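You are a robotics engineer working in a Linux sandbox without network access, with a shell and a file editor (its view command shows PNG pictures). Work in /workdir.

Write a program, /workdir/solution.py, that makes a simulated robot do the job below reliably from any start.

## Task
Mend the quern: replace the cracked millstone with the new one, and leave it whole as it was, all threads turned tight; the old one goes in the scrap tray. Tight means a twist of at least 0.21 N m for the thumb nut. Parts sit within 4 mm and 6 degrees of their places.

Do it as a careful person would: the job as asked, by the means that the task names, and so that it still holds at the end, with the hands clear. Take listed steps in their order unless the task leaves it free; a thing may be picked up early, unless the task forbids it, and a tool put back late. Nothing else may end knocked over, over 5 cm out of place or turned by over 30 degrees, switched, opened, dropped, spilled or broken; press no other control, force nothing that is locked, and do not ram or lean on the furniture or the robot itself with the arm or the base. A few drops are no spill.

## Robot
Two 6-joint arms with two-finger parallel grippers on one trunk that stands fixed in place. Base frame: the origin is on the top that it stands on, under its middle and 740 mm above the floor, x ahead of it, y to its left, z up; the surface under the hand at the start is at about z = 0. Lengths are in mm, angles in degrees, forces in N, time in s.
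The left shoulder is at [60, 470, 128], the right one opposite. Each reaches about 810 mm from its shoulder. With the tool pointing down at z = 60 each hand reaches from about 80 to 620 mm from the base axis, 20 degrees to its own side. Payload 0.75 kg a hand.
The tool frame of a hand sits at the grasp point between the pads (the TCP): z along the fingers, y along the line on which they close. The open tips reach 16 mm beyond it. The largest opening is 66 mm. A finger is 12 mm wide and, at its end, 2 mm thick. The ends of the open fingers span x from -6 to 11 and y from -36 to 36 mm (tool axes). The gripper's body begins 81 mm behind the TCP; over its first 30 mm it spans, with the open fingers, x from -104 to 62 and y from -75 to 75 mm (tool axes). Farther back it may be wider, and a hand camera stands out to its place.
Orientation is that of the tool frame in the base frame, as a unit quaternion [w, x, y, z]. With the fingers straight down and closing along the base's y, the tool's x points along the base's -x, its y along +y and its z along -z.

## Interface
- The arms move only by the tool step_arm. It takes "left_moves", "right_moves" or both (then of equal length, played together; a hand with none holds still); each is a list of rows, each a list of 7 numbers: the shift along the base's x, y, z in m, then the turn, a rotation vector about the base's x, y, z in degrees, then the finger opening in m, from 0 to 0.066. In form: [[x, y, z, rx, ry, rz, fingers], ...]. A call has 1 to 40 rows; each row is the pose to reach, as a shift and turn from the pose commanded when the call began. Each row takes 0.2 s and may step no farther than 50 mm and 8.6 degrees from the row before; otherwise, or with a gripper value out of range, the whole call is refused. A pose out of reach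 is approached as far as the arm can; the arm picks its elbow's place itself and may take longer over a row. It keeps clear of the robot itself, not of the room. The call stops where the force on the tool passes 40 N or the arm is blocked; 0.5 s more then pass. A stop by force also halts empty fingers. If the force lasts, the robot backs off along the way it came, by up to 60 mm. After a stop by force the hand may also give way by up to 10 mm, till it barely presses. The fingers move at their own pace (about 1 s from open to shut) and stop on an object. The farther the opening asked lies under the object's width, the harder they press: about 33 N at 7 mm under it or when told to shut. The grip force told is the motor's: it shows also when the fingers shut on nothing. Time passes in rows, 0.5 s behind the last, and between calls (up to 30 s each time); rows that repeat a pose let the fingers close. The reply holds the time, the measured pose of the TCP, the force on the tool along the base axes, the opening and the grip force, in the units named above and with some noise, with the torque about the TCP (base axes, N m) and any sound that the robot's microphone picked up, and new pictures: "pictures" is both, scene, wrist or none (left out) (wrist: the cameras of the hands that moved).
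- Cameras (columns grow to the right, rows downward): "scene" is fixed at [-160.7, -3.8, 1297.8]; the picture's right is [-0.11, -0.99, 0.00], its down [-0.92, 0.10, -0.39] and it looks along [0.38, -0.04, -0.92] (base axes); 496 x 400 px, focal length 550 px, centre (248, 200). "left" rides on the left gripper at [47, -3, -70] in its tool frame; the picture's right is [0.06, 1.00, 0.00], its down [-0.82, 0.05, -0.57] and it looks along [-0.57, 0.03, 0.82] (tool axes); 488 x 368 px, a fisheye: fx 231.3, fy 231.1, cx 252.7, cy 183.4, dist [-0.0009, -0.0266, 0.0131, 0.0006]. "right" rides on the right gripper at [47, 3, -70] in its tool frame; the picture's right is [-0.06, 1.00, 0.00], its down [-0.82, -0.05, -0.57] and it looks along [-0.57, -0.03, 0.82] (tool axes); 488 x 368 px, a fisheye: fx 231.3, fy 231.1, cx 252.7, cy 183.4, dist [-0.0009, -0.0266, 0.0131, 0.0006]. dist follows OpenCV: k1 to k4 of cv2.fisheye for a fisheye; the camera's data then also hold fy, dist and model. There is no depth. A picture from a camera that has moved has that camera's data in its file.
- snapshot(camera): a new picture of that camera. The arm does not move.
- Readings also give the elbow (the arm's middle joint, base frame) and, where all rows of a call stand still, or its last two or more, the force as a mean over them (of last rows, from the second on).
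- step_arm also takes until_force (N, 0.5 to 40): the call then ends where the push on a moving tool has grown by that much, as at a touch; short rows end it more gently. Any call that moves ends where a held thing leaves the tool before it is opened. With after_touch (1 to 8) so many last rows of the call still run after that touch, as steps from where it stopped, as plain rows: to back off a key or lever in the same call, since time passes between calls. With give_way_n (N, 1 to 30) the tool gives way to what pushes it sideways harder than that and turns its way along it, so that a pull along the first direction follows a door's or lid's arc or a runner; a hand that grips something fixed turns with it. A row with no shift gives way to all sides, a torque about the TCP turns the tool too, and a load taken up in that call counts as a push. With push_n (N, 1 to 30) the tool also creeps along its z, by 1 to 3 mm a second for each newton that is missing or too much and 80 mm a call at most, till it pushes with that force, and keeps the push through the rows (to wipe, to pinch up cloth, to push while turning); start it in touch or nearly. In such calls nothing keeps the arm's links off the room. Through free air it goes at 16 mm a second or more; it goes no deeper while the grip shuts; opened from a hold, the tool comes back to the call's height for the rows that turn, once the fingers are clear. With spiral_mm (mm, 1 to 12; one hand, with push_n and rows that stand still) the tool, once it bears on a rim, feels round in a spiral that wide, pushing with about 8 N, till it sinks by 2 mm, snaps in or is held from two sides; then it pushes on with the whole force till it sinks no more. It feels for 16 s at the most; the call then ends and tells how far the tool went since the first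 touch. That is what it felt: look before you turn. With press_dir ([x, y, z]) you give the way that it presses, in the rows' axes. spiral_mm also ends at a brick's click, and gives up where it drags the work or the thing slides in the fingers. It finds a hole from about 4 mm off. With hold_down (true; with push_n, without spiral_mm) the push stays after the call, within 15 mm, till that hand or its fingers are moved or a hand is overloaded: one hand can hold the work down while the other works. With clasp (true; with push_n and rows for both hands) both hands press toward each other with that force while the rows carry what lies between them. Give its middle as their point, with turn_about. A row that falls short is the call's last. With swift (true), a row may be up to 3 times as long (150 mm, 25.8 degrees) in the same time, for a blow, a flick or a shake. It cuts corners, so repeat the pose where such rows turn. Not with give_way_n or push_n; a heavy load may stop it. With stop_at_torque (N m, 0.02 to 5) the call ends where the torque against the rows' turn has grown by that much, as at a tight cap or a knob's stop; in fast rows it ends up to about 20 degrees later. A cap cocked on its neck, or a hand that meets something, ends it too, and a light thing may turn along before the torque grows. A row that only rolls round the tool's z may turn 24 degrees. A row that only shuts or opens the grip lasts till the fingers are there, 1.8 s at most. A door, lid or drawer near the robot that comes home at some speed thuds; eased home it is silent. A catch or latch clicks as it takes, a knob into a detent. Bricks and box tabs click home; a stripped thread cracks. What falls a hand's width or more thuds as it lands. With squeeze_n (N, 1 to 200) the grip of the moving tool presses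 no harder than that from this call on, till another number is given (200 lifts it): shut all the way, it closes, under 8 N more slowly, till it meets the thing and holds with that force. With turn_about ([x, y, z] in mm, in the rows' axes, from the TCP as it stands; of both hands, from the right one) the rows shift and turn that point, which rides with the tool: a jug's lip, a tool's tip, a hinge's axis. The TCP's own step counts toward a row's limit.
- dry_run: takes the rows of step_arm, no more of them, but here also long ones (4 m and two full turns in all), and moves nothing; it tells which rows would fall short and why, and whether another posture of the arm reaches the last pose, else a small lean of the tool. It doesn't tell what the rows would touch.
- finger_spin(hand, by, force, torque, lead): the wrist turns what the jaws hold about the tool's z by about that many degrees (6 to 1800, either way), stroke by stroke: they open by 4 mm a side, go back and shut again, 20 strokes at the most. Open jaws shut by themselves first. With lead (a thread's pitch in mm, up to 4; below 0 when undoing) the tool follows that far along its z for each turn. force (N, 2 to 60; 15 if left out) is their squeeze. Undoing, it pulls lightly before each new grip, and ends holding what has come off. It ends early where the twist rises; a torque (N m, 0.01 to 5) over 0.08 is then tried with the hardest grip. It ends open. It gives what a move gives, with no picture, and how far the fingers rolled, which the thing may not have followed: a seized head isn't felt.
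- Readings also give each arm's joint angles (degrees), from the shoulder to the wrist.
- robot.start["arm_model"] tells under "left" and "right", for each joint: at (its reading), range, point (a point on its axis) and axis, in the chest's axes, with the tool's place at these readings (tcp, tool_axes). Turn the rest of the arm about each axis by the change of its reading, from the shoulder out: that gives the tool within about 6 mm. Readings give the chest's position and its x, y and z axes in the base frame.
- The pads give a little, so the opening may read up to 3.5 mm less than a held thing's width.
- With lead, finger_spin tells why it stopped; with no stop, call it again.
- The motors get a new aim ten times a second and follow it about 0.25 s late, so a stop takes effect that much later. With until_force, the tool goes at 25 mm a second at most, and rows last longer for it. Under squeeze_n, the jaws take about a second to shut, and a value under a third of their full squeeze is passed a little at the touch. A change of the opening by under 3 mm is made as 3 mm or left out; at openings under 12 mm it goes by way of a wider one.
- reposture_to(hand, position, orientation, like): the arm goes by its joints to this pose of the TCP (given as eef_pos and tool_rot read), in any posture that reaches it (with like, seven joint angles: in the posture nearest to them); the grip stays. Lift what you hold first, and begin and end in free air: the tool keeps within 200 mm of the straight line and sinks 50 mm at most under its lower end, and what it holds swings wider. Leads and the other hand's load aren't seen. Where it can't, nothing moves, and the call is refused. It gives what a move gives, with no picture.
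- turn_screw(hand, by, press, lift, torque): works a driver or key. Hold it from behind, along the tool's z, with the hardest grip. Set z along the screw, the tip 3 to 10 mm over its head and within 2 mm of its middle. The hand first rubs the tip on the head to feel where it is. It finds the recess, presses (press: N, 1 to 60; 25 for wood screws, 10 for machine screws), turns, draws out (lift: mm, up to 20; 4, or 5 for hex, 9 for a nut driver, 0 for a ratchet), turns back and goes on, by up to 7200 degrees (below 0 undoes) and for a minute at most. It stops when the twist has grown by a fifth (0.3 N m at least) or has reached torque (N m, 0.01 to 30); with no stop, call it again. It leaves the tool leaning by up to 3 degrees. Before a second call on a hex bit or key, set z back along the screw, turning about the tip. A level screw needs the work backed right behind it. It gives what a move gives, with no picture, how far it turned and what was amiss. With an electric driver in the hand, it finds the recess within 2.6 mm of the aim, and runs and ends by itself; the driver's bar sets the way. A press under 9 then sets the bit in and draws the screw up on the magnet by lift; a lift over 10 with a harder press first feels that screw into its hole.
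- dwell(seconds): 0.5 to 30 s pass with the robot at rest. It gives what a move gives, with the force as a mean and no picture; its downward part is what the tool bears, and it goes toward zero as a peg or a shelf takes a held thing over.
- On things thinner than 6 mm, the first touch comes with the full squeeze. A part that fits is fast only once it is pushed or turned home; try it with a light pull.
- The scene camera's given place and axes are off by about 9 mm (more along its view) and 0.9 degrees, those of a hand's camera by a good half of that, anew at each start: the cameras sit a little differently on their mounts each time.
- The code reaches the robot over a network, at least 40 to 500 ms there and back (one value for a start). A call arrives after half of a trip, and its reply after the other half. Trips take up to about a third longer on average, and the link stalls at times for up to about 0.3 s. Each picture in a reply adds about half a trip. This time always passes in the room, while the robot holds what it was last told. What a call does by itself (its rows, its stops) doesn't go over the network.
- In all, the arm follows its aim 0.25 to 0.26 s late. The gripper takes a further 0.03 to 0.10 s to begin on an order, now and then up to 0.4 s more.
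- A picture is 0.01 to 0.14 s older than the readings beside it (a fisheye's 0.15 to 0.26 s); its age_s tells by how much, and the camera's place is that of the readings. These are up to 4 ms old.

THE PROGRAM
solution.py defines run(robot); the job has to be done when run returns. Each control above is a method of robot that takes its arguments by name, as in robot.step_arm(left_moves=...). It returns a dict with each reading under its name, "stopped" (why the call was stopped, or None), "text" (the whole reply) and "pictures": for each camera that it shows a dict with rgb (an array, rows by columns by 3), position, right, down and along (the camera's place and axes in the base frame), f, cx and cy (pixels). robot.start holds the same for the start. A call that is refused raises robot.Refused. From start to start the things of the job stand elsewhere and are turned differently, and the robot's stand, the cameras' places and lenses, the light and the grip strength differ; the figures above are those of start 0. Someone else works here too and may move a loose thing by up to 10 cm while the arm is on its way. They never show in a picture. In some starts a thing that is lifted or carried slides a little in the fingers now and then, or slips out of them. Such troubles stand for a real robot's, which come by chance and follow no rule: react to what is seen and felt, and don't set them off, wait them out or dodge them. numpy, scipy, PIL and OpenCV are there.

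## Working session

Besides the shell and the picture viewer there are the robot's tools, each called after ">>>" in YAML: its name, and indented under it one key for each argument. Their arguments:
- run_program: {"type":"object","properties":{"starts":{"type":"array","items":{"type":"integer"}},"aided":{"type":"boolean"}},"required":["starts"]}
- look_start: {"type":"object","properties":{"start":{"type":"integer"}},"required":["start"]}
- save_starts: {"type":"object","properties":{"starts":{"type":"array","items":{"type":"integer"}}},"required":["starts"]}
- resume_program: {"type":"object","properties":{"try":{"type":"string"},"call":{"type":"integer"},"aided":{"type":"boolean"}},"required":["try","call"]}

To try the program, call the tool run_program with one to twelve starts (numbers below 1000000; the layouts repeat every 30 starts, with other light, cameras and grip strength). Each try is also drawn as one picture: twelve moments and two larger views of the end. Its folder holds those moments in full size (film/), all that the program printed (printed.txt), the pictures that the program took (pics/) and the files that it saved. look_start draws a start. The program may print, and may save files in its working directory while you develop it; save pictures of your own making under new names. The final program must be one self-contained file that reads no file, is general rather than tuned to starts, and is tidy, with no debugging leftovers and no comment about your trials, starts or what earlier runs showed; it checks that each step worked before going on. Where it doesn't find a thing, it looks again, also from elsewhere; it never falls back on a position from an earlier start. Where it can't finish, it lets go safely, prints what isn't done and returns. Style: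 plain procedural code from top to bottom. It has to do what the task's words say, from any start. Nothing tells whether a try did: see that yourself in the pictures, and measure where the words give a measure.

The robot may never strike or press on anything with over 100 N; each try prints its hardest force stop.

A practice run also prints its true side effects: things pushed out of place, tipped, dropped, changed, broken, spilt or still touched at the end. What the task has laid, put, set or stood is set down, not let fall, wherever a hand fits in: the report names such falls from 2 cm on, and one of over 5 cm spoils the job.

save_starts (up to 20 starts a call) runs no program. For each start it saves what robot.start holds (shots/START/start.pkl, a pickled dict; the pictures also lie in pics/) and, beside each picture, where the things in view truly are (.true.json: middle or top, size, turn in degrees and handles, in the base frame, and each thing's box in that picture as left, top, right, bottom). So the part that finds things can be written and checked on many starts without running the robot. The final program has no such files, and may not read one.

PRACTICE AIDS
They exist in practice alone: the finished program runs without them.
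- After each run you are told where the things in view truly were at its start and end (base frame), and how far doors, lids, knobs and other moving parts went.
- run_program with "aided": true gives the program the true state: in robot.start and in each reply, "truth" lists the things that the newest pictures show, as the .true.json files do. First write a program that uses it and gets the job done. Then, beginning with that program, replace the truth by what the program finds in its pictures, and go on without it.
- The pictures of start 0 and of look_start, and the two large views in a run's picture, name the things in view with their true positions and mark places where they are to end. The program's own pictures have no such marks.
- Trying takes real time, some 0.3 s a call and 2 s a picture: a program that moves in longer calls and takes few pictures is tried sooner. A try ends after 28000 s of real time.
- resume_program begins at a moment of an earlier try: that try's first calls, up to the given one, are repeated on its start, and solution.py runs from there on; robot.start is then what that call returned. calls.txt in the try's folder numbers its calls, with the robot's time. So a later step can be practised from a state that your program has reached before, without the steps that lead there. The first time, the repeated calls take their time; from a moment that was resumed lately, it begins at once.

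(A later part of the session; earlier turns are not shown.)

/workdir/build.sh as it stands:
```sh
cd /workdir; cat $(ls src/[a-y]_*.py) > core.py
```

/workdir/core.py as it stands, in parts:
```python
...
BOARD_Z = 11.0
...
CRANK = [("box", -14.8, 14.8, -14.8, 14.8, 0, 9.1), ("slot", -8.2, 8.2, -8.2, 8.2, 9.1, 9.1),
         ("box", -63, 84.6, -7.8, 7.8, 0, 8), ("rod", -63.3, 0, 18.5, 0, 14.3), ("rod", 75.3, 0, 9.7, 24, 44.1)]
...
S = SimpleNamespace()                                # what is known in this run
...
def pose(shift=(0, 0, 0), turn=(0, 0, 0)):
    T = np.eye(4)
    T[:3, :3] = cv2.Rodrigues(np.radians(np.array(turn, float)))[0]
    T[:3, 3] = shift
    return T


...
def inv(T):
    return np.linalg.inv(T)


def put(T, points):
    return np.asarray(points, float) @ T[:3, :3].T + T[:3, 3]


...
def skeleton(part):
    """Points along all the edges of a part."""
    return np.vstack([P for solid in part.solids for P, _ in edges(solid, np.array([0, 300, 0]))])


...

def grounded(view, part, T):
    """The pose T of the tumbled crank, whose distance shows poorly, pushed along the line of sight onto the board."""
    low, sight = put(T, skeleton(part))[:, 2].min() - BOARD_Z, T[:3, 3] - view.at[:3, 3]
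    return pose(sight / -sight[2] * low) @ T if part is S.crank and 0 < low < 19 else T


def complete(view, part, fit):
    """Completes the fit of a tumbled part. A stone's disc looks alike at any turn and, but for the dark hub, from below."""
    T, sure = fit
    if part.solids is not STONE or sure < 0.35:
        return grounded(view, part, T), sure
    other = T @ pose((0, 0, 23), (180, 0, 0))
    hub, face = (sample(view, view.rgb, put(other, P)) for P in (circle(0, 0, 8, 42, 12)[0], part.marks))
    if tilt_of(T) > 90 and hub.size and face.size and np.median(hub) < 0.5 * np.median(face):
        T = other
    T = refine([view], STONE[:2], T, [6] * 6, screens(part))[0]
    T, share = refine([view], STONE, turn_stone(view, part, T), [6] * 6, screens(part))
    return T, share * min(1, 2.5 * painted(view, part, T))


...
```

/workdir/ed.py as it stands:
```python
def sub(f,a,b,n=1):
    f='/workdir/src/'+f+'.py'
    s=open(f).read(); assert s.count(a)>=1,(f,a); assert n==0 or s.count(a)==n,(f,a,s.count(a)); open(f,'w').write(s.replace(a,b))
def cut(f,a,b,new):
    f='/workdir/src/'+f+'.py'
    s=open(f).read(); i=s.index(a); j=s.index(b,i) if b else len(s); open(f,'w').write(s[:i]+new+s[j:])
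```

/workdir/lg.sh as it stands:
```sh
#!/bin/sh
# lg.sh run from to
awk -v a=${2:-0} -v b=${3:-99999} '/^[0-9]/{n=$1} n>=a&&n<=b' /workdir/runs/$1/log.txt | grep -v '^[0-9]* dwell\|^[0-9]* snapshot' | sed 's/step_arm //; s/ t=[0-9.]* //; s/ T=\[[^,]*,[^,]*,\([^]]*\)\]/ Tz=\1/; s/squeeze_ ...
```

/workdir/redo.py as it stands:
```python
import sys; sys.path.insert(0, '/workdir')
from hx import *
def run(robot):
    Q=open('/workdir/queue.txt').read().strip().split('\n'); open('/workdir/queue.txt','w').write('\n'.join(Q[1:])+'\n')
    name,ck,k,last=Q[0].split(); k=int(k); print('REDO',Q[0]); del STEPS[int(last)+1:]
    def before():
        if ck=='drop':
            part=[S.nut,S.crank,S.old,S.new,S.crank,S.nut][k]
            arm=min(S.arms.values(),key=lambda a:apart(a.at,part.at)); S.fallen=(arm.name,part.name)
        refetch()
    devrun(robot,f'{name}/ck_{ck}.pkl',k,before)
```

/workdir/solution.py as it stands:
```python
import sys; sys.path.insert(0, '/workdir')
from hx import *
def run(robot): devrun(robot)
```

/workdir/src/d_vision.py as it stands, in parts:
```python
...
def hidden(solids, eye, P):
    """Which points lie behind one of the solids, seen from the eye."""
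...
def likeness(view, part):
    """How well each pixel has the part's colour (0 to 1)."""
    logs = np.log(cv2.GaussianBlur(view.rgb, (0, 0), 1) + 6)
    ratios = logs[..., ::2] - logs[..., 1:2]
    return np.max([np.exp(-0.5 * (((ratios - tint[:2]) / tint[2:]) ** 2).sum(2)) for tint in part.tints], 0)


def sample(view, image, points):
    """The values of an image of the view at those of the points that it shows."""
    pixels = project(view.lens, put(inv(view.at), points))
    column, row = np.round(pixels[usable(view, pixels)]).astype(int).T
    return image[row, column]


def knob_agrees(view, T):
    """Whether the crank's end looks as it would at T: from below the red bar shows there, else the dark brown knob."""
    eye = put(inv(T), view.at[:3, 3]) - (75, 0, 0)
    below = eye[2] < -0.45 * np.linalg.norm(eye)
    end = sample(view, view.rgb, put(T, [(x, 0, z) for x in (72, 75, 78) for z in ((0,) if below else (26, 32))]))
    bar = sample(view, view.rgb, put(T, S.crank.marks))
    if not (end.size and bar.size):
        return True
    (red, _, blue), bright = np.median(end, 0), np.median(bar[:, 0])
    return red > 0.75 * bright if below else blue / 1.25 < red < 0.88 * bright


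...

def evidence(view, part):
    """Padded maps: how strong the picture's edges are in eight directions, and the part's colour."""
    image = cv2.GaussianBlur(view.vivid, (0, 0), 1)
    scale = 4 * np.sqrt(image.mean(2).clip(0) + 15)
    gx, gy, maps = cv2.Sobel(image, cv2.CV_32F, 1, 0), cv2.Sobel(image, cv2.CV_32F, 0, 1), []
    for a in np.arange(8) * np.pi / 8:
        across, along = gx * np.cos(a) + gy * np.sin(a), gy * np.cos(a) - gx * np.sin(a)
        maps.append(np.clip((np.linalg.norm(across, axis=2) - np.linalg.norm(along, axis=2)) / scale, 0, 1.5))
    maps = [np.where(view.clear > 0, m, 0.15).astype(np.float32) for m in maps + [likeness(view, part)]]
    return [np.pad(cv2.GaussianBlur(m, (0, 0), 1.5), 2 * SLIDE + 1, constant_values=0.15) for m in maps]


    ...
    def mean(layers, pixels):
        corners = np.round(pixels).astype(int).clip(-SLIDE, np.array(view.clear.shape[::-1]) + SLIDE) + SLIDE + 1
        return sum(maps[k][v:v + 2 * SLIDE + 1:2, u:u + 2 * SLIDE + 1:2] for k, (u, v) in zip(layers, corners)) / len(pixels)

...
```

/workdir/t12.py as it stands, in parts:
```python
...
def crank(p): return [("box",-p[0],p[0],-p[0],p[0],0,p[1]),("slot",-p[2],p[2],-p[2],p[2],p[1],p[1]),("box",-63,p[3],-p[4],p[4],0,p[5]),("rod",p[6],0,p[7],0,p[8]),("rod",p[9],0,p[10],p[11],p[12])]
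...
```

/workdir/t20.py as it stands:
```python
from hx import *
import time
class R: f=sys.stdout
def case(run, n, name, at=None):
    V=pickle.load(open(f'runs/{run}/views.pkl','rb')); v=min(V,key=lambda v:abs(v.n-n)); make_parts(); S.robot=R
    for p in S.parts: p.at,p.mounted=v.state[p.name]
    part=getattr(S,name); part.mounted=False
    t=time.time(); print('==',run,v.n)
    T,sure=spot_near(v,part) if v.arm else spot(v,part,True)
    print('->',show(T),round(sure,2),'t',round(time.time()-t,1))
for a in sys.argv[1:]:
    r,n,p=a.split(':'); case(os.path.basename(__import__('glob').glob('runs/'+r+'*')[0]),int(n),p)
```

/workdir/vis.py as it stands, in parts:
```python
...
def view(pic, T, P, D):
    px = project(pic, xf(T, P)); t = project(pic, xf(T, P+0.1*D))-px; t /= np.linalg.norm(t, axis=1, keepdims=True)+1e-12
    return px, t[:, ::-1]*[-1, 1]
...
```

View /workdir/v/a.png

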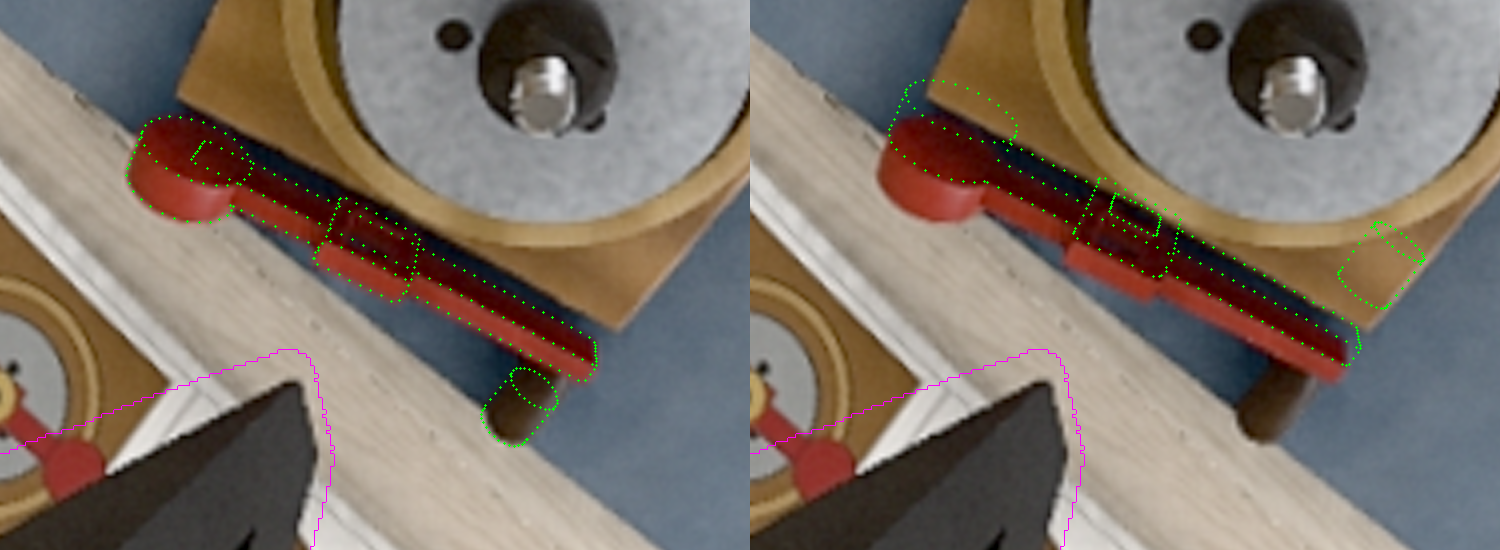

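```bash
cd /workdir; export OMP_NUM_THREADS=1; cat > p2.py <<'E'
from ed import *
cut('d_vision','def knob_agrees(','def evidence(','''def knob_sign(view, T):
    """A cap on the crank's likeness at T: high if the dark knob shows there, or the bar that hides it; low if not."""
    knob = np.array([(x, 0.0, z) for x in (72, 75, 78) for z in (26, 32)])
    end, bar = sample(view, view.rgb, put(T, knob)), sample(view, view.rgb, put(T, S.crank.marks))
    if not (end.size and bar.size):
        return 0.24
    (red, _, blue), bright = np.median(end, 0), np.median(bar[:, 0])
    covered = hidden(CRANK[:4], put(inv(T), view.at[:3, 3]), knob).mean()
    return float(covered > 0.2 and red > 0.75 * bright or covered < 0.8 and blue / 1.25 < red < 0.88 * bright)


def painted(view, part, T):
    """How well the part's marks have its colour, if it is at T."""
    values = sample(view, likeness(view, part), put(T, part.marks))
    return min(np.percentile(values, 65), knob_sign(view, T) if part is S.crank else 1) if values.size else 0.0


''')
cut('f_parts','def grounded(','def complete(','''def grounded(view, part, T):
    """The pose T of the tumbled crank, whose distance shows poorly, with each low end slid along the line of sight
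    till it lies on the board or the table."""
    if part is not S.crank:
        return T
    P, ends = skeleton(part), []
    for x in (-70, 70):
        end, low = put(T, (x, 0, 7)), put(T, P[P[:, 0] / x > 0.6])[:, 2].min()
        drop = 0 if low > BOARD_Z + 19 else low - BOARD_Z * (low > 4)
        ends.append(end + (end - view.at[:3, 3]) * drop / (view.at[2, 3] - end[2]))
    swing = np.cross(T[:3, 0], ends[1] - ends[0]) / np.linalg.norm(ends[1] - ends[0])
    return pose(np.mean(ends, 0), np.degrees(swing)) @ pose(-put(T, (0, 0, 7))) @ T


''')
E
python3 p2.py; sh build.sh; python3 t20.py 092_start124:224:crank 092_start124:227:crank 092_start124:236:crank 092_start124:360:crank 092_start109:369:crank 092_start109:380:crank 092_start109:482:crank
```

```text
== 092_start124 224
    quern seen 0.85 [359.2  48.6  10.8] yaw -84.7 tilt 0.0
    likeliest [('0.00', '[433.9 201.8  20.2] yaw 13.9 tilt 4.2'), ('0.52', '[440.  208.3  42.1] yaw -164.1 tilt 104.7'), ('0.00', '[440.5 190.8  29.7] yaw 15.3 tilt 99.6'), ('0.56', '[446.  197.2  24.1] yaw -166.7 tilt 79.7'), ('0.56', '[423.3 215.7  33.2] yaw 13.3 tilt 106.7'), ('0.00', '[432.6 198.8  35.6] yaw 11.3 tilt 19.1'), ('0.00', '[420.1 194.8  39.9] yaw 18.8 tilt 21.5'), ('0.81', '[428.6 197.4  41. ] yaw 11.6 tilt 167.3')]
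-> [428.6 197.4  41. ] yaw 11.6 tilt 167.3 0.81 t 46.3
== 092_start124 227
    likeliest [('0.00', '[433.9 201.9  11. ] yaw 12.7 tilt 0.0'), ('0.34', '[437.2 211.7  30.1] yaw -165.5 tilt 100.4'), ('0.44', '[438.4 210.3  24.7] yaw -166.6 tilt 87.9'), ('0.00', '[447.  189.6  26.5] yaw -158.7 tilt 93.4'), ('0.00', '[442.5 188.6  30.4] yaw -159.8 tilt 100.8'), ('0.00', '[428.9 202.5  37.9] yaw 15.3 tilt 27.7'), ('0.00', '[415.8 198.8  37.9] yaw 11.5 tilt 18.7'), ('0.73', '[427.4 202.   41.1] yaw 13.4 tilt 168.3')]
-> [427.4 202.   41.1] yaw 13.4 tilt 168.3 0.73 t 19.6
== 092_start124 236
    quern seen 0.78 [359.5  48.5  10.7] yaw -84.7 tilt 0.0
    likeliest [('0.37', '[435.1 200.9  17.1] yaw 11.9 tilt 2.6'), ('0.00', '[428.7 181.1  25.3] yaw 12.5 tilt 99.5'), ('0.00', '[427.6 181.5  30.2] yaw 13.1 tilt 99.2'), ('0.35', '[448.3 211.8  25.1] yaw 11.5 tilt 86.7'), ('0.43', '[436.5 191.9  28.8] yaw -166.9 tilt 97.9'), ('0.48', '[433. 201.  30.] yaw 12.8 tilt 13.8'), ('0.42', '[428.2 200.2  32.3] yaw 10.9 tilt 14.3'), ('0.80', '[429.4 200.5  40.9] yaw 12.9 tilt 168.1')]
-> [429.4 200.5  40.9] yaw 12.9 tilt 168.1 0.8 t 27.7
== 092_start124 360
    likeliest [('0.32', '[224.2 237.5  10.6] yaw 27.0 tilt 2.0'), ('0.41', '[218.7 241.   36.1] yaw -152.2 tilt 138.2'), ('0.35', '[215.8 251.   19. ] yaw -149.7 tilt 84.5'), ('0.51', '[214.3 242.8  24. ] yaw 25.9 tilt 79.3'), ('0.00', '[211.1 221.6  28. ] yaw -150.7 tilt 106.2'), ('0.51', '[220.4 240.4  32.5] yaw -155.2 tilt 16.4'), ('0.00', '[218.1 238.   32.7] yaw -150.4 tilt 17.3'), ('0.63', '[221.5 241.4  41.8] yaw -154.7 tilt 164.1')]
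-> [221.5 241.4  41.8] yaw -154.7 tilt 164.1 0.63 t 21.0
== 092_start109 369
    likeliest [('0.00', '[ 363.3 -164.5   11. ] yaw -179.2 tilt 0.0'), ('0.00', '[ 357.5 -156.    28.6] yaw 179.0 tilt 97.2'), ('0.49', '[ 357.  -178.    26.9] yaw -1.9 tilt 93.0'), ('0.74', '[ 357.6 -156.7   25.5] yaw -0.2 tilt 90.1'), ('0.67', '[ 357.4 -157.4   29.7] yaw -0.4 tilt 98.8'), ('0.00', '[ 356.9 -163.5   36.8] yaw 179.7 tilt 18.2'), ('0.00', '[ 334.  -165.    41.4] yaw 1.7 tilt 21.2'), ('0.45', '[ 373.1 -162.7   35.6] yaw -179.0 tilt 171.8')]
-> [ 357.6 -156.7   25.5] yaw -0.2 tilt 90.1 0.74 t 19.5
== 092_start109 380
    likeliest [('0.44', '[ 355.4 -158.3    8.2] yaw 0.1 tilt 1.5'), ('0.00', '[ 365.1 -158.5   36.4] yaw 176.8 tilt 99.6'), ('0.41', '[ 354.1 -147.3   24.3] yaw -179.4 tilt 98.8'), ('0.62', '[ 358.8 -159.1   27.6] yaw 0.2 tilt 94.6'), ('0.69', '[ 358.9 -158.1   30.4] yaw 0.3 tilt 99.6'), ('0.24', '[ 360.1 -161.3   36.8] yaw -1.7 tilt 18.7'), ('0.25', '[ 357.6 -164.8   36.2] yaw -176.9 tilt 17.5'), ('0.44', '[ 365.6 -167.8   41.4] yaw -178.2 tilt 167.6')]
-> [ 358.9 -158.1   30.4] yaw 0.3 tilt 99.6 0.69 t 12.2
== 092_start109 482
    quern seen 0.91 [344.2 -28.9  11.3] yaw -70.0 tilt 0.0
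    likeliest [('0.00', '[436.5  10.   10.9] yaw -77.2 tilt 2.0'), ('0.40', '[452.3   9.4  29.6] yaw 118.9 tilt 98.7'), ('0.42', '[452.7   9.9  28.1] yaw 118.6 tilt 95.4'), ('0.69', '[434.    1.5  26.2] yaw 108.9 tilt 91.7'), ('0.67', '[433.8   1.4  26.6] yaw 109.0 tilt 92.5'), ('0.45', '[439.   -1.9  26.5] yaw 120.6 tilt 19.0'), ('0.39', '[444.6   2.8  12.7] yaw 112.0 tilt 4.0'), ('0.45', '[439.   -1.7  35.2] yaw 115.7 tilt 172.0')]
-> [434.    1.5  26.2] yaw 108.9 tilt 91.7 0.69 t 43.8
```

```bash
cd /workdir; cp redo.py solution.py; printf '092_start124 fall219 1 1\n092_start109 fall477 4 4\n' > queue.txt
```

```text
(no output)
```

>>> resume_program:
  try: "092_start124"
  call: 219

```text
start 124: the program crashed; ended at 587 s after 110 calls; force stops 0; side effects: none; picture: runs/093_start124/film.png
truly, at the start (base frame, mm): quern base middle [360.0, 40.0, 75.0], turned -85.0 degrees; millstone middle [164.0, 147.0, 39.0], turned -139.0 degrees; quern crank middle [360.0, 47.0, 140.0], turned -85.0 degrees; thumb nut middle [359.0, 49.0, 130.0], turned -85.0 degrees; cracked millstone middle [359.0, 49.0, 94.0], turned -85.0 degrees; scrap top [265.0, -178.0, 15.0], turned -89.0 degrees; scrap tray middle [265.0, -178.0, 22.0], turned -89.0 degrees; quern board middle [331.0, 16.0, 6.0], turned -89.0 degrees; quern leaflet middle [654.0, 7.0, 133.0], turned -86.0 degrees
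truly, at the end (base frame, mm): quern base middle [360.0, 41.0, 75.0], turned -84.0 degrees; millstone middle [164.0, 147.0, 38.0], turned -139.0 degrees; quern crank middle [219.0, 188.0, 19.0], turned -4.0 degrees; thumb nut middle [421.0, 215.0, 18.0], turned -154.0 degrees; cracked millstone middle [359.0, 50.0, 94.0], turned -84.0 degrees; scrap top [265.0, -178.0, 15.0], turned -89.0 degrees; quern board middle [330.0, 17.0, 6.0], turned -89.0 degrees; scrap tray middle [265.0, -178.0, 22.0], turned -89.0 degrees
REDO 092_start124 fall219 1 1
CHECKPOINT fall248 248
calls 329 real 476 cpu 114
Traceback (most recent call last):
  File "solution.py", line 11, in run
    devrun(robot,f'{name}/ck_{ck}.pkl',k,before)
    ~~~~~~^^^^^^^^^^^^^^^^^^^^^^^^^^^^^^^^^^^^^^
  File "/workdir/hx.py", line 88, in devrun
    action(); tr(*ALL); save(str(k + 1))
    ~~~~~~^^
  File "/workdir/core.py", line 1770, in take_off_crank
    park(nearest_arm(S.base), S.crank, S.crank_place)
    ~~~~^^^^^^^^^^^^^^^^^^^^^^^^^^^^^^^^^^^^^^^^^^^^^
  File "/workdir/core.py", line 1737, in park
    shift(arm, part, goal, deliver)
    ~~~~~^^^^^^^^^^^^^^^^^^^^^^^^^^
  File "/workdir/core.py", line 1704, in shift
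    set_right(part)
    ~~~~~~~~~^^^^^^
  File "/workdir/core.py", line 1668, in set_right
    if pick(arm, part, lambda: part.at):
       ~~~~^^^^^^^^^^^^^^^^^^^^^^^^^^^^
  File "/workdir/core.py", line 1330, in pick
    raise Stuck(f"the {part.name} could not be gripped")
core.Stuck: the crank could not be gripped
```

```bash
cd /workdir; export OMP_NUM_THREADS=1; sh lg.sh 093_start124 0 999 330 | head -130; python3 vw.py 093_start124
```

```text
220 l rows=2 at=[340. 103.4 185.6] tilt=[-0.5 -0.4] j7=-9.6 F=[1.3, -2.2, 1.1] Tz= 0.0 w=52.2/0.0
221 l rows=3 at=[340.3 103. 217.9] tilt=[-0.7 -0.6] j7=-9.6 F=[-3.0, 4.0, -1.6] Tz= 0.0 w=52.2/0.1
222 l rows=5 at=[349.1 75.7 221.6] tilt=[-0.1 -0.3] j7=-0.8 F=[-4.0, 6.4, -3.0] Tz= -0.01 w=52.2/0.1
 quern seen 0.84 [359.8 48.8 10.8] yaw -84.7 tilt 0.0
 likeliest [('0.00', '[434.6 202. 19.8] yaw 14.0 tilt 4.2'), ('0.52', '[442. 211.5 31.5] yaw -166.1 tilt 104.6'), ('0.00', '[441.6 191.6 29.1] yaw 14.7 tilt 99.2'), ('0.57', '[446.1 197.3 24. ] yaw -166.8 tilt 80.0'), ('0.50', '[425.1 215.9 32.8] yaw 13.6 tilt 105.8'), ('0.00', '[433.5 200. 30.5] yaw 12.0 tilt 15.7'), ('0.00', '
 fetched crank [429.5 197.6 41. ] yaw 11.7 tilt 167.4 False
 set_right [(120, 'left', 30), (np.float64(inf), 'left', 19.4), (np.float64(inf), 'left', 9), (np.float64(inf), 'right', 30), (np.float64(inf), 'right', 19.4), (np.float64(inf), 'right', 9)]
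225 l rows=19 at=[288.9 438.7 258.9] tilt=[-0.3 -2.1] j7=-0.9 F=[2.5, -1.6, 1.3] Tz= 0.01 w=52.2/0.0
228 l rows=17 at=[437.3 196.1 165.4] tilt=[3.6 4. ] j7=47.9 F=[-5.2, 4.1, -2.0] Tz= -0.02 w=52.2/0.1
229 l rows=4 at=[440.1 193.3 135.8] tilt=[3.1 3.6] j7=48.1 F=[1.6, -2.2, 1.8] Tz= -0.03 w=52.2/0.1
 crank seen 0.74 [432.8 200.4 38.2] yaw 12.9 tilt 172.5 change [ 3.3 2.8 -2.8 -3.5 4. 0.8]
232 l rows=5 at=[442.5 201.5 80.7] tilt=[-0.4 7.8] j7=44.4 F=[-0.1, -0.2, 1.2] Tz= -0.01 w=52.2/0.0
 crank seen 0.69 [433.3 200.8 38.6] yaw 12.6 tilt 172.8 change [-0.2 -0. 3.1 0.9 0.4 -0.2]
235 l rows=6 at=[439.1 202.9 49.5] tilt=[-0.2 8.3] j7=43.9 F=[1.1, -0.1, 2.3] Tz= -0.04 w=52.2/0.1
236 l rows=3 at=[439.3 202. 45. ] tilt=[0.2 7.9] j7=44.2 F=[0.3, -0.6, 1.6] Tz= 0.01 w=52.2/0.0
 crank seen 0.72 [433.8 200.9 37.6] yaw 12.7 tilt 172.8 change [ 0. -0.2 2.1 -0.5 -0.1 0. ]
239 l rows=2 at=[439.3 202.4 43.8] tilt=[0.4 8. ] j7=44.2 F=[-2.5, 1.8, 3.6] Tz= -0.02 w=29.4/33.1
240 l rows=3 at=[436.5 204.2 46.9] tilt=[1. 8.8] j7=44.4 F=[0.1, -0.3, -5.3] Tz= 0.03 w=29.4/34.0
241 l rows=5 at=[439.1 202.7 67. ] tilt=[0.7 8.2] j7=44.5 F=[0.5, -0.2, -4.0] Tz= 0.03 w=29.4/33.2
242 l rows=4 at=[440.2 202.3 81.7] tilt=[0.2 7.8] j7=44.6 F=[0.5, -0.1, -4.8] Tz= -0.02 w=29.4/33.1
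 crank seen 0.71 [435.1 201.3 74.8] yaw 12.7 tilt 171.9 change [-0.6 0.3 1. -0.3 -0.7 -0.2]
 tip at [240. 224. 42.6] yaw -15.0 tilt 122.0 hand [247.6 227.6 46.2] yaw 152.0 tilt 121.8
245 l rows=6 at=[441.5 201.7 216.5] tilt=[-0.2 7.5] j7=45.9 F=[-5.7, 4.2, -5.0] Tz= 0.02 w=29.4/32.6
246 l rows=15 at=[249.9 226.3 218.2] tilt=[-47.9 31.7] j7=-16.3 F=[3.4, -1.4, -1.7] Tz= -0.13 w=29.4/32.9
247 l rows=11 at=[246.6 228.4 81. ] tilt=[-48.6 32.6] j7=-41.6 F=[1.0, 0.0, -0.7] Tz= -0.15 w=29.4/33.0
248 l rows=5 at=[245.4 227.7 60.6] tilt=[-47.7 34.1] j7=-44.5 F=[-1.0, 1.0, 1.3] Tz= -0.08 w=0.0/18.5 STOPPED stopped in row 5 (left hand): the held thing left the tool; the commanded pose is now the measured one
 CHECKPOINT fall248 248
249 l rows=2 at=[245.5 227.7 60.6] tilt=[-47.7 34.1] j7=-44.7 F=[-0.8, -0.3, -0.7] Tz= 0.02 w=52.4/0.1
250 l rows=3 at=[244.4 227.8 93.8] tilt=[-48. 33.3] j7=-39.0 F=[-0.7, -0.4, -2.2] Tz= 0.16 w=52.4/0.1
251 l rows=13 at=[239.1 223.2 170.2] tilt=[-1.3 -0.5] j7=-1.5 F=[1.7, -3.7, 2.1] Tz= 0.0 w=52.4/0.0
 likeliest [('0.00', '[217.7 198.4 4.1] yaw -4.1 tilt 6.3'), ('0.00', '[219.9 191.6 30.1] yaw -0.4 tilt 101.5'), ('0.00', '[220.8 191.9 19.6] yaw 0.9 tilt 87.0'), ('0.33', '[219.1 205.9 22.4] yaw -0.8 tilt 96.6'), ('0.39', '[218.9 210.6 29.7] yaw -1.9 tilt 114.7'), ('0.44', '[222.7 200.9 14. ] yaw -6.0 tilt 1.1'), ('0.36', '[217
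254 l rows=3 at=[237. 225.4 207.3] tilt=[-1.6 -1.1] j7=-1.3 F=[0.3, -0.3, -2.0] Tz= 0.03 w=52.4/0.1
255 l rows=12 at=[290. 438.7 251.5] tilt=[ 0.1 -0.4] j7=-0.6 F=[-2.5, -0.4, -2.6] Tz= 0.0 w=52.4/0.1
 likeliest [('0.00', '[214.8 204.2 11. ] yaw -3.4 tilt 0.0'), ('0.00', '[215.5 192.2 28.4] yaw 0.9 tilt 97.2'), ('0.51', '[219.1 212. 26.1] yaw 176.0 tilt 91.8'), ('0.56', '[215.3 215.2 25.1] yaw -0.1 tilt 90.1'), ('0.64', '[215.1 207.8 35.2] yaw -3.3 tilt 114.5'), ('0.71', '[214.8 204.2 36.3] yaw -4.1 tilt 18.3'), ('0.00', '[20
258 l rows=19 at=[215.9 206.4 161.2] tilt=[0.2 0.2] j7=-1.3 F=[-1.3, 2.3, 0.1] Tz= -0.02 w=52.4/0.0
 likeliest [('0.23', '[216.6 199.3 9.1] yaw -17.1 tilt 3.2'), ('0.00', '[216.8 189.9 31.5] yaw -0.7 tilt 103.8'), ('0.00', '[225.2 191.3 29.8] yaw -0.0 tilt 99.0'), ('0.34', '[217.8 206.2 22.7] yaw -0.1 tilt 97.3'), ('0.40', '[218.4 210.9 30. ] yaw -1.0 tilt 115.6'), ('0.32', '[219.3 204.9 31.8] yaw -2.7 tilt 15.1'), ('0.29', '[
 fetched crank [216.4 206.1 41.7] yaw -3.4 tilt 164.3 False
 set_right [(122, 'left', 30), (np.float64(inf), 'left', 19.4), (np.float64(inf), 'left', 9), (np.float64(inf), 'right', 30), (np.float64(inf), 'right', 19.4), (np.float64(inf), 'right', 9)]
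261 l rows=3 at=[214.5 205.3 206.4] tilt=[-0.5 -0.3] j7=-1.0 F=[0.2, -0.4, -3.0] Tz= 0.0 w=52.4/0.0
262 l rows=16 at=[289.3 439.1 251.2] tilt=[ 0.1 -0.1] j7=-1.2 F=[-2.2, 0.4, -2.4] Tz= 0.02 w=52.4/0.1
265 l rows=18 at=[228.6 222.9 135.3] tilt=[-10.1 4.4] j7=38.0 F=[-1.5, 1.9, 1.3] Tz= -0.04 w=52.4/0.1
 crank seen 0.55 [217.3 205.6 36.6] yaw -4.5 tilt 167.8 change [ 0.9 -0.5 -5.1 0.9 5. -1. ]
268 l rows=5 at=[228.6 209.4 82.4] tilt=[-10.3 9. ] j7=32.5 F=[-0.1, -0.9, 1.4] Tz= -0.05 w=52.4/0.1
 crank seen 0.48 [218. 204.7 34.5] yaw -4.6 tilt 168.5 change [ 1.1 -0.9 -1.9 1.1 0.2 -0.1]
271 l rows=6 at=[225.1 206.3 49.3] tilt=[-8.7 8.8] j7=33.3 F=[0.2, 1.0, 1.5] Tz= 0.01 w=52.4/0.1
272 l rows=2 at=[222.5 205.1 46.4] tilt=[-8.5 8.9] j7=33.7 F=[0.8, -0.3, 1.4] Tz= -0.05 w=52.4/0.0
 crank seen 0.40 [219.5 203.8 30.2] yaw -4.6 tilt 169.1 change [ 2.1 -1.2 -6.1 1.2 -0.3 0.1]
275 l rows=4 at=[225.9 212.1 85. ] tilt=[-8.4 8.9] j7=34.7 F=[0.0, 0.0, -2.2] Tz= 0.03 w=52.4/0.0
276 l rows=3 at=[236.2 218.2 130. ] tilt=[-8.7 8.9] j7=35.0 F=[0.0, 0.2, -1.9] Tz= 0.04 w=52.4/0.0
 crank seen 0.59 [218.7 204.8 35.5] yaw -4.7 tilt 169.2 change [ 1.2 -0.1 -0.7 0.4 1. -0.1]
279 l rows=5 at=[230.6 210. 79.9] tilt=[-8.4 8.6] j7=34.5 F=[1.6, 0.0, 2.8] Tz= -0.05 w=52.4/0.0
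 crank seen 0.47 [219.5 204.3 33.9] yaw -4.7 tilt 170.0 change [ 1.6 -0.7 -2.3 0.9 1.5 -0.1]
282 l rows=5 at=[224.7 205.6 49.3] tilt=[-7.5 8.8] j7=34.9 F=[0.0, 0.1, 1.3] Tz= -0.08 w=52.4/0.0
283 l rows=2 at=[222.8 205.7 46.5] tilt=[-7.6 8.6] j7=35.4 F=[0.8, -0.3, 1.5] Tz= -0.07 w=52.4/0.1
284 l rows=2 at=[221.5 206.2 43.1] tilt=[-7.4 8.6] j7=35.5 F=[-0.8, 0.0, 1.4] Tz= -0.02 w=52.4/0.0
285 l rows=2 at=[221.3 206.8 43.2] tilt=[-7.3 8.8] j7=34.7 F=[0.0, -1.3, 0.7] Tz= 0.02 w=52.4/0.1
286 l rows=2 at=[221.2 207. 43.7] tilt=[-7.3 8.9] j7=35.3 F=[-1.6, 2.5, -0.7] Tz= 0.05 w=52.4/0.0
287 l rows=2 at=[222.9 205.5 44.9] tilt=[-7.4 8.8] j7=35.0 F=[-1.6, 2.8, 0.7] Tz= 0.07 w=52.4/0.1
 crank seen 0.42 [222. 203.5 30.4] yaw -4.8 tilt 170.9 change [ 4.3 -1.3 -5.7 1.9 0.6 -0.1]
290 l rows=4 at=[227.9 209.3 86.4] tilt=[-7.9 8.8] j7=35.9 F=[-0.1, 0.0, -2.6] Tz= 0.05 w=52.4/0.0
291 l rows=3 at=[236.5 218. 130.3] tilt=[-7.6 8.4] j7=36.5 F=[0.7, 0.3, -2.9] Tz= 0.05 w=52.4/0.1
 crank seen 0.59 [218.8 204.6 35.3] yaw -4.7 tilt 169.8 change [ 0.9 -0.1 -0.8 0.1 1.2 -0.2]
294 l rows=5 at=[231.3 209.9 81. ] tilt=[-7.5 8.3] j7=35.6 F=[-1.3, 1.3, 0.5] Tz= 0.0 w=52.4/0.0
 crank seen 0.50 [219.1 204.4 33.2] yaw -4.6 tilt 169.9 change [ 1.2 -0.5 -2.9 0.5 0.8 -0. ]
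297 l rows=6 at=[222.8 204.5 50.2] tilt=[-7.4 8.6] j7=35.8 F=[0.2, 0.5, 1.9] Tz= -0.05 w=52.4/0.1
298 l rows=3 at=[222.1 205.6 45.6] tilt=[-7. 9.] j7=35.5 F=[0.9, -0.1, 2.1] Tz= -0.06 w=52.4/0.0
 crank seen 0.38 [219.5 203.6 29.6] yaw -4.5 tilt 169.6 change [ 1.7 -1.3 -6.5 0.7 -0.3 0. ]
301 l rows=4 at=[227.3 210.8 84.1] tilt=[-7.1 8.7] j7=36.8 F=[0.6, -0.1, -1.7] Tz= 0.0 w=52.4/0.0
302 l rows=3 at=[234.8 216.6 128.7] tilt=[-7.4 8.5] j7=37.0 F=[0.4, -1.1, -2.8] Tz= 0.04 w=52.4/0.0
 crank seen 0.57 [218.5 204.7 35.3] yaw -4.8 tilt 170.6 change [ 0.4 -0.2 -0.8 0.3 1.6 -0.3]
305 l rows=5 at=[230.9 208.6 82.3] tilt=[-7. 8.5] j7=36.4 F=[0.7, -0.2, 1.4] Tz= -0.06 w=52.4/0.1
 crank seen 0.46 [220.2 203.9 32.8] yaw -4.7 tilt 171.6 change [ 2.9 -0.9 -3.2 1.4 1.8 -0. ]
308 l rows=6 at=[223.8 205.9 48.1] tilt=[-5.7 8.4] j7=37.6 F=[0.8, -0.4, 1.5] Tz= -0.03 w=52.4/0.1
309 l rows=2 at=[222.8 205.5 43.7] tilt=[-5.7 8.4] j7=37.4 F=[1.7, -0.7, 1.5] Tz= -0.02 w=52.4/0.1
 crank seen 0.37 [219.7 203.4 29.3] yaw -4.5 tilt 169.8 change [ 1.8 -1. -6.6 0.3 -0.7 0. ]
312 l rows=4 at=[226.9 210.1 82.3] tilt=[-5.6 8.2] j7=38.8 F=[-0.7, -0.8, -3.0] Tz= 0.02 w=52.4/0.2
313 l rows=3 at=[236.6 215.5 129.8] tilt=[-6. 8.5] j7=38.4 F=[0.7, -0.2, -2.8] Tz= 0.04 w=52.4/0.1
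 crank seen 0.59 [218.7 204.7 34.7] yaw -4.8 tilt 171.2 change [ 0.4 0.2 -1.2 -0.1 1.5 -0.3]
316 l rows=5 at=[229. 209.2 80. ] tilt=[-6. 8.3] j7=37.8 F=[0.2, 0.6, 1.3] Tz= -0.04 w=52.4/0.0
 crank seen 0.47 [218.4 204.1 32.2] yaw -4.4 tilt 170.3 change [ 0.9 -0.8 -3.7 0.2 0.1 0.3]
319 l rows=5 at=[223.9 204.9 49.8] tilt=[-5.7 8.3] j7=37.7 F=[0.6, -0.8, 2.0] Tz= -0.04 w=52.4/0.1
320 l rows=3 at=[222. 205.2 44.5] tilt=[-5.7 8.6] j7=37.5 F=[0.3, -1.2, 1.3] Tz= -0.04 w=52.4/0.0
 crank seen 0.18 [219.6 203.5 29.3] yaw -4.4 tilt 169.8 change [ 2.1 -1.1 -6.6 0.1 -0.6 -0. ]
323 l rows=4 at=[226.1 209.7 82.5] tilt=[-6.3 8.8] j7=38.1 F=[0.1, -0.6, -2.4] Tz= 0.1 w=52.4/0.1
324 l rows=3 at=[236.2 215.2 132.1] tilt=[-5.9 8.4] j7=38.8 F=[0.0, -0.5, -3.2] Tz= 0.02 w=52.4/0.1
 crank seen 0.59 [218.9 204.5 35. ] yaw -4.6 tilt 171.5 change [ 1.1 -0.1 -0.9 0.5 1.2 -0.2]
327 l rows=5 at=[231.5 206.4 82.2] tilt=[-5.5 7.9] j7=38.8 F=[-0.1, -0.6, 1.5] Tz= -0.04 w=52.4/0.0
 crank seen 0.44 [219.6 203.8 31.7] yaw -4.6 tilt 172.0 change [ 1.6 -0.8 -4.2 1.6 0.6 0. ]
 calls 329 real 476 cpu 114
[(224, 'l'), (227, 's'), (231, 'l'), (234, 'l'), (238, 'l'), (244, 'l'), (253, 'l'), (257, 's'), (260, 'l'), (264, 's'), (267, 'l'), (270, 'l'), (274, 'l'), (278, 'l'), (281, 'l'), (289, 'l'), (293, 'l'), (296, 'l'), (300, 'l'), (304, 'l'), (307, 'l'), (311, 'l'), (315, 'l'), (318, 'l'), (322, 'l'), (326, 'l'), (329, 'l')]
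```

```bash
cd /workdir; export OMP_NUM_THREADS=1; python3 vw.py 093_start124 238 244 253 260 267 270 274 289 -o -s 1; grep -A1 'likeliest' runs/093_start124/log.txt | grep likeliest | tail -3
```

```text
    likeliest [('0.00', '[217.7 198.4   4.1] yaw -4.1 tilt 6.3'), ('0.00', '[219.9 191.6  30.1] yaw -0.4 tilt 101.5'), ('0.00', '[220.8 191.9  19.6] yaw 0.9 tilt 87.0'), ('0.33', '[219.1 205.9  22.4] yaw -0.8 tilt 96.6'), ('0.39', '[218.9 210.6  29.7] yaw -1.9 tilt 114.7'), ('0.44', '[222.7 200.9  14. ] yaw -6.0 tilt 1.1'), ('0.36', '[217.6 205.9  28.8] yaw -9.8 tilt 12.2'), ('0.55', '[218.8 205.6  36.7] yaw -4.3 tilt 163.8')]
    likeliest [('0.00', '[214.8 204.2  11. ] yaw -3.4 tilt 0.0'), ('0.00', '[215.5 192.2  28.4] yaw 0.9 tilt 97.2'), ('0.51', '[219.1 212.   26.1] yaw 176.0 tilt 91.8'), ('0.56', '[215.3 215.2  25.1] yaw -0.1 tilt 90.1'), ('0.64', '[215.1 207.8  35.2] yaw -3.3 tilt 114.5'), ('0.71', '[214.8 204.2  36.3] yaw -4.1 tilt 18.3'), ('0.00', '[203.8 204.8  41.2] yaw -3.4 tilt 21.0'), ('0.69', '[213.5 204.2  41.2] yaw -4.1 tilt 168.4')]
    likeliest [('0.23', '[216.6 199.3   9.1] yaw -17.1 tilt 3.2'), ('0.00', '[216.8 189.9  31.5] yaw -0.7 tilt 103.8'), ('0.00', '[225.2 191.3  29.8] yaw -0.0 tilt 99.0'), ('0.34', '[217.8 206.2  22.7] yaw -0.1 tilt 97.3'), ('0.40', '[218.4 210.9  30. ] yaw -1.0 tilt 115.6'), ('0.32', '[219.3 204.9  31.8] yaw -2.7 tilt 15.1'), ('0.29', '[210.3 205.   42.9] yaw -15.9 tilt 22.4'), ('0.55', '[216.4 206.1  41.7] yaw -3.4 tilt 164.3')]
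```

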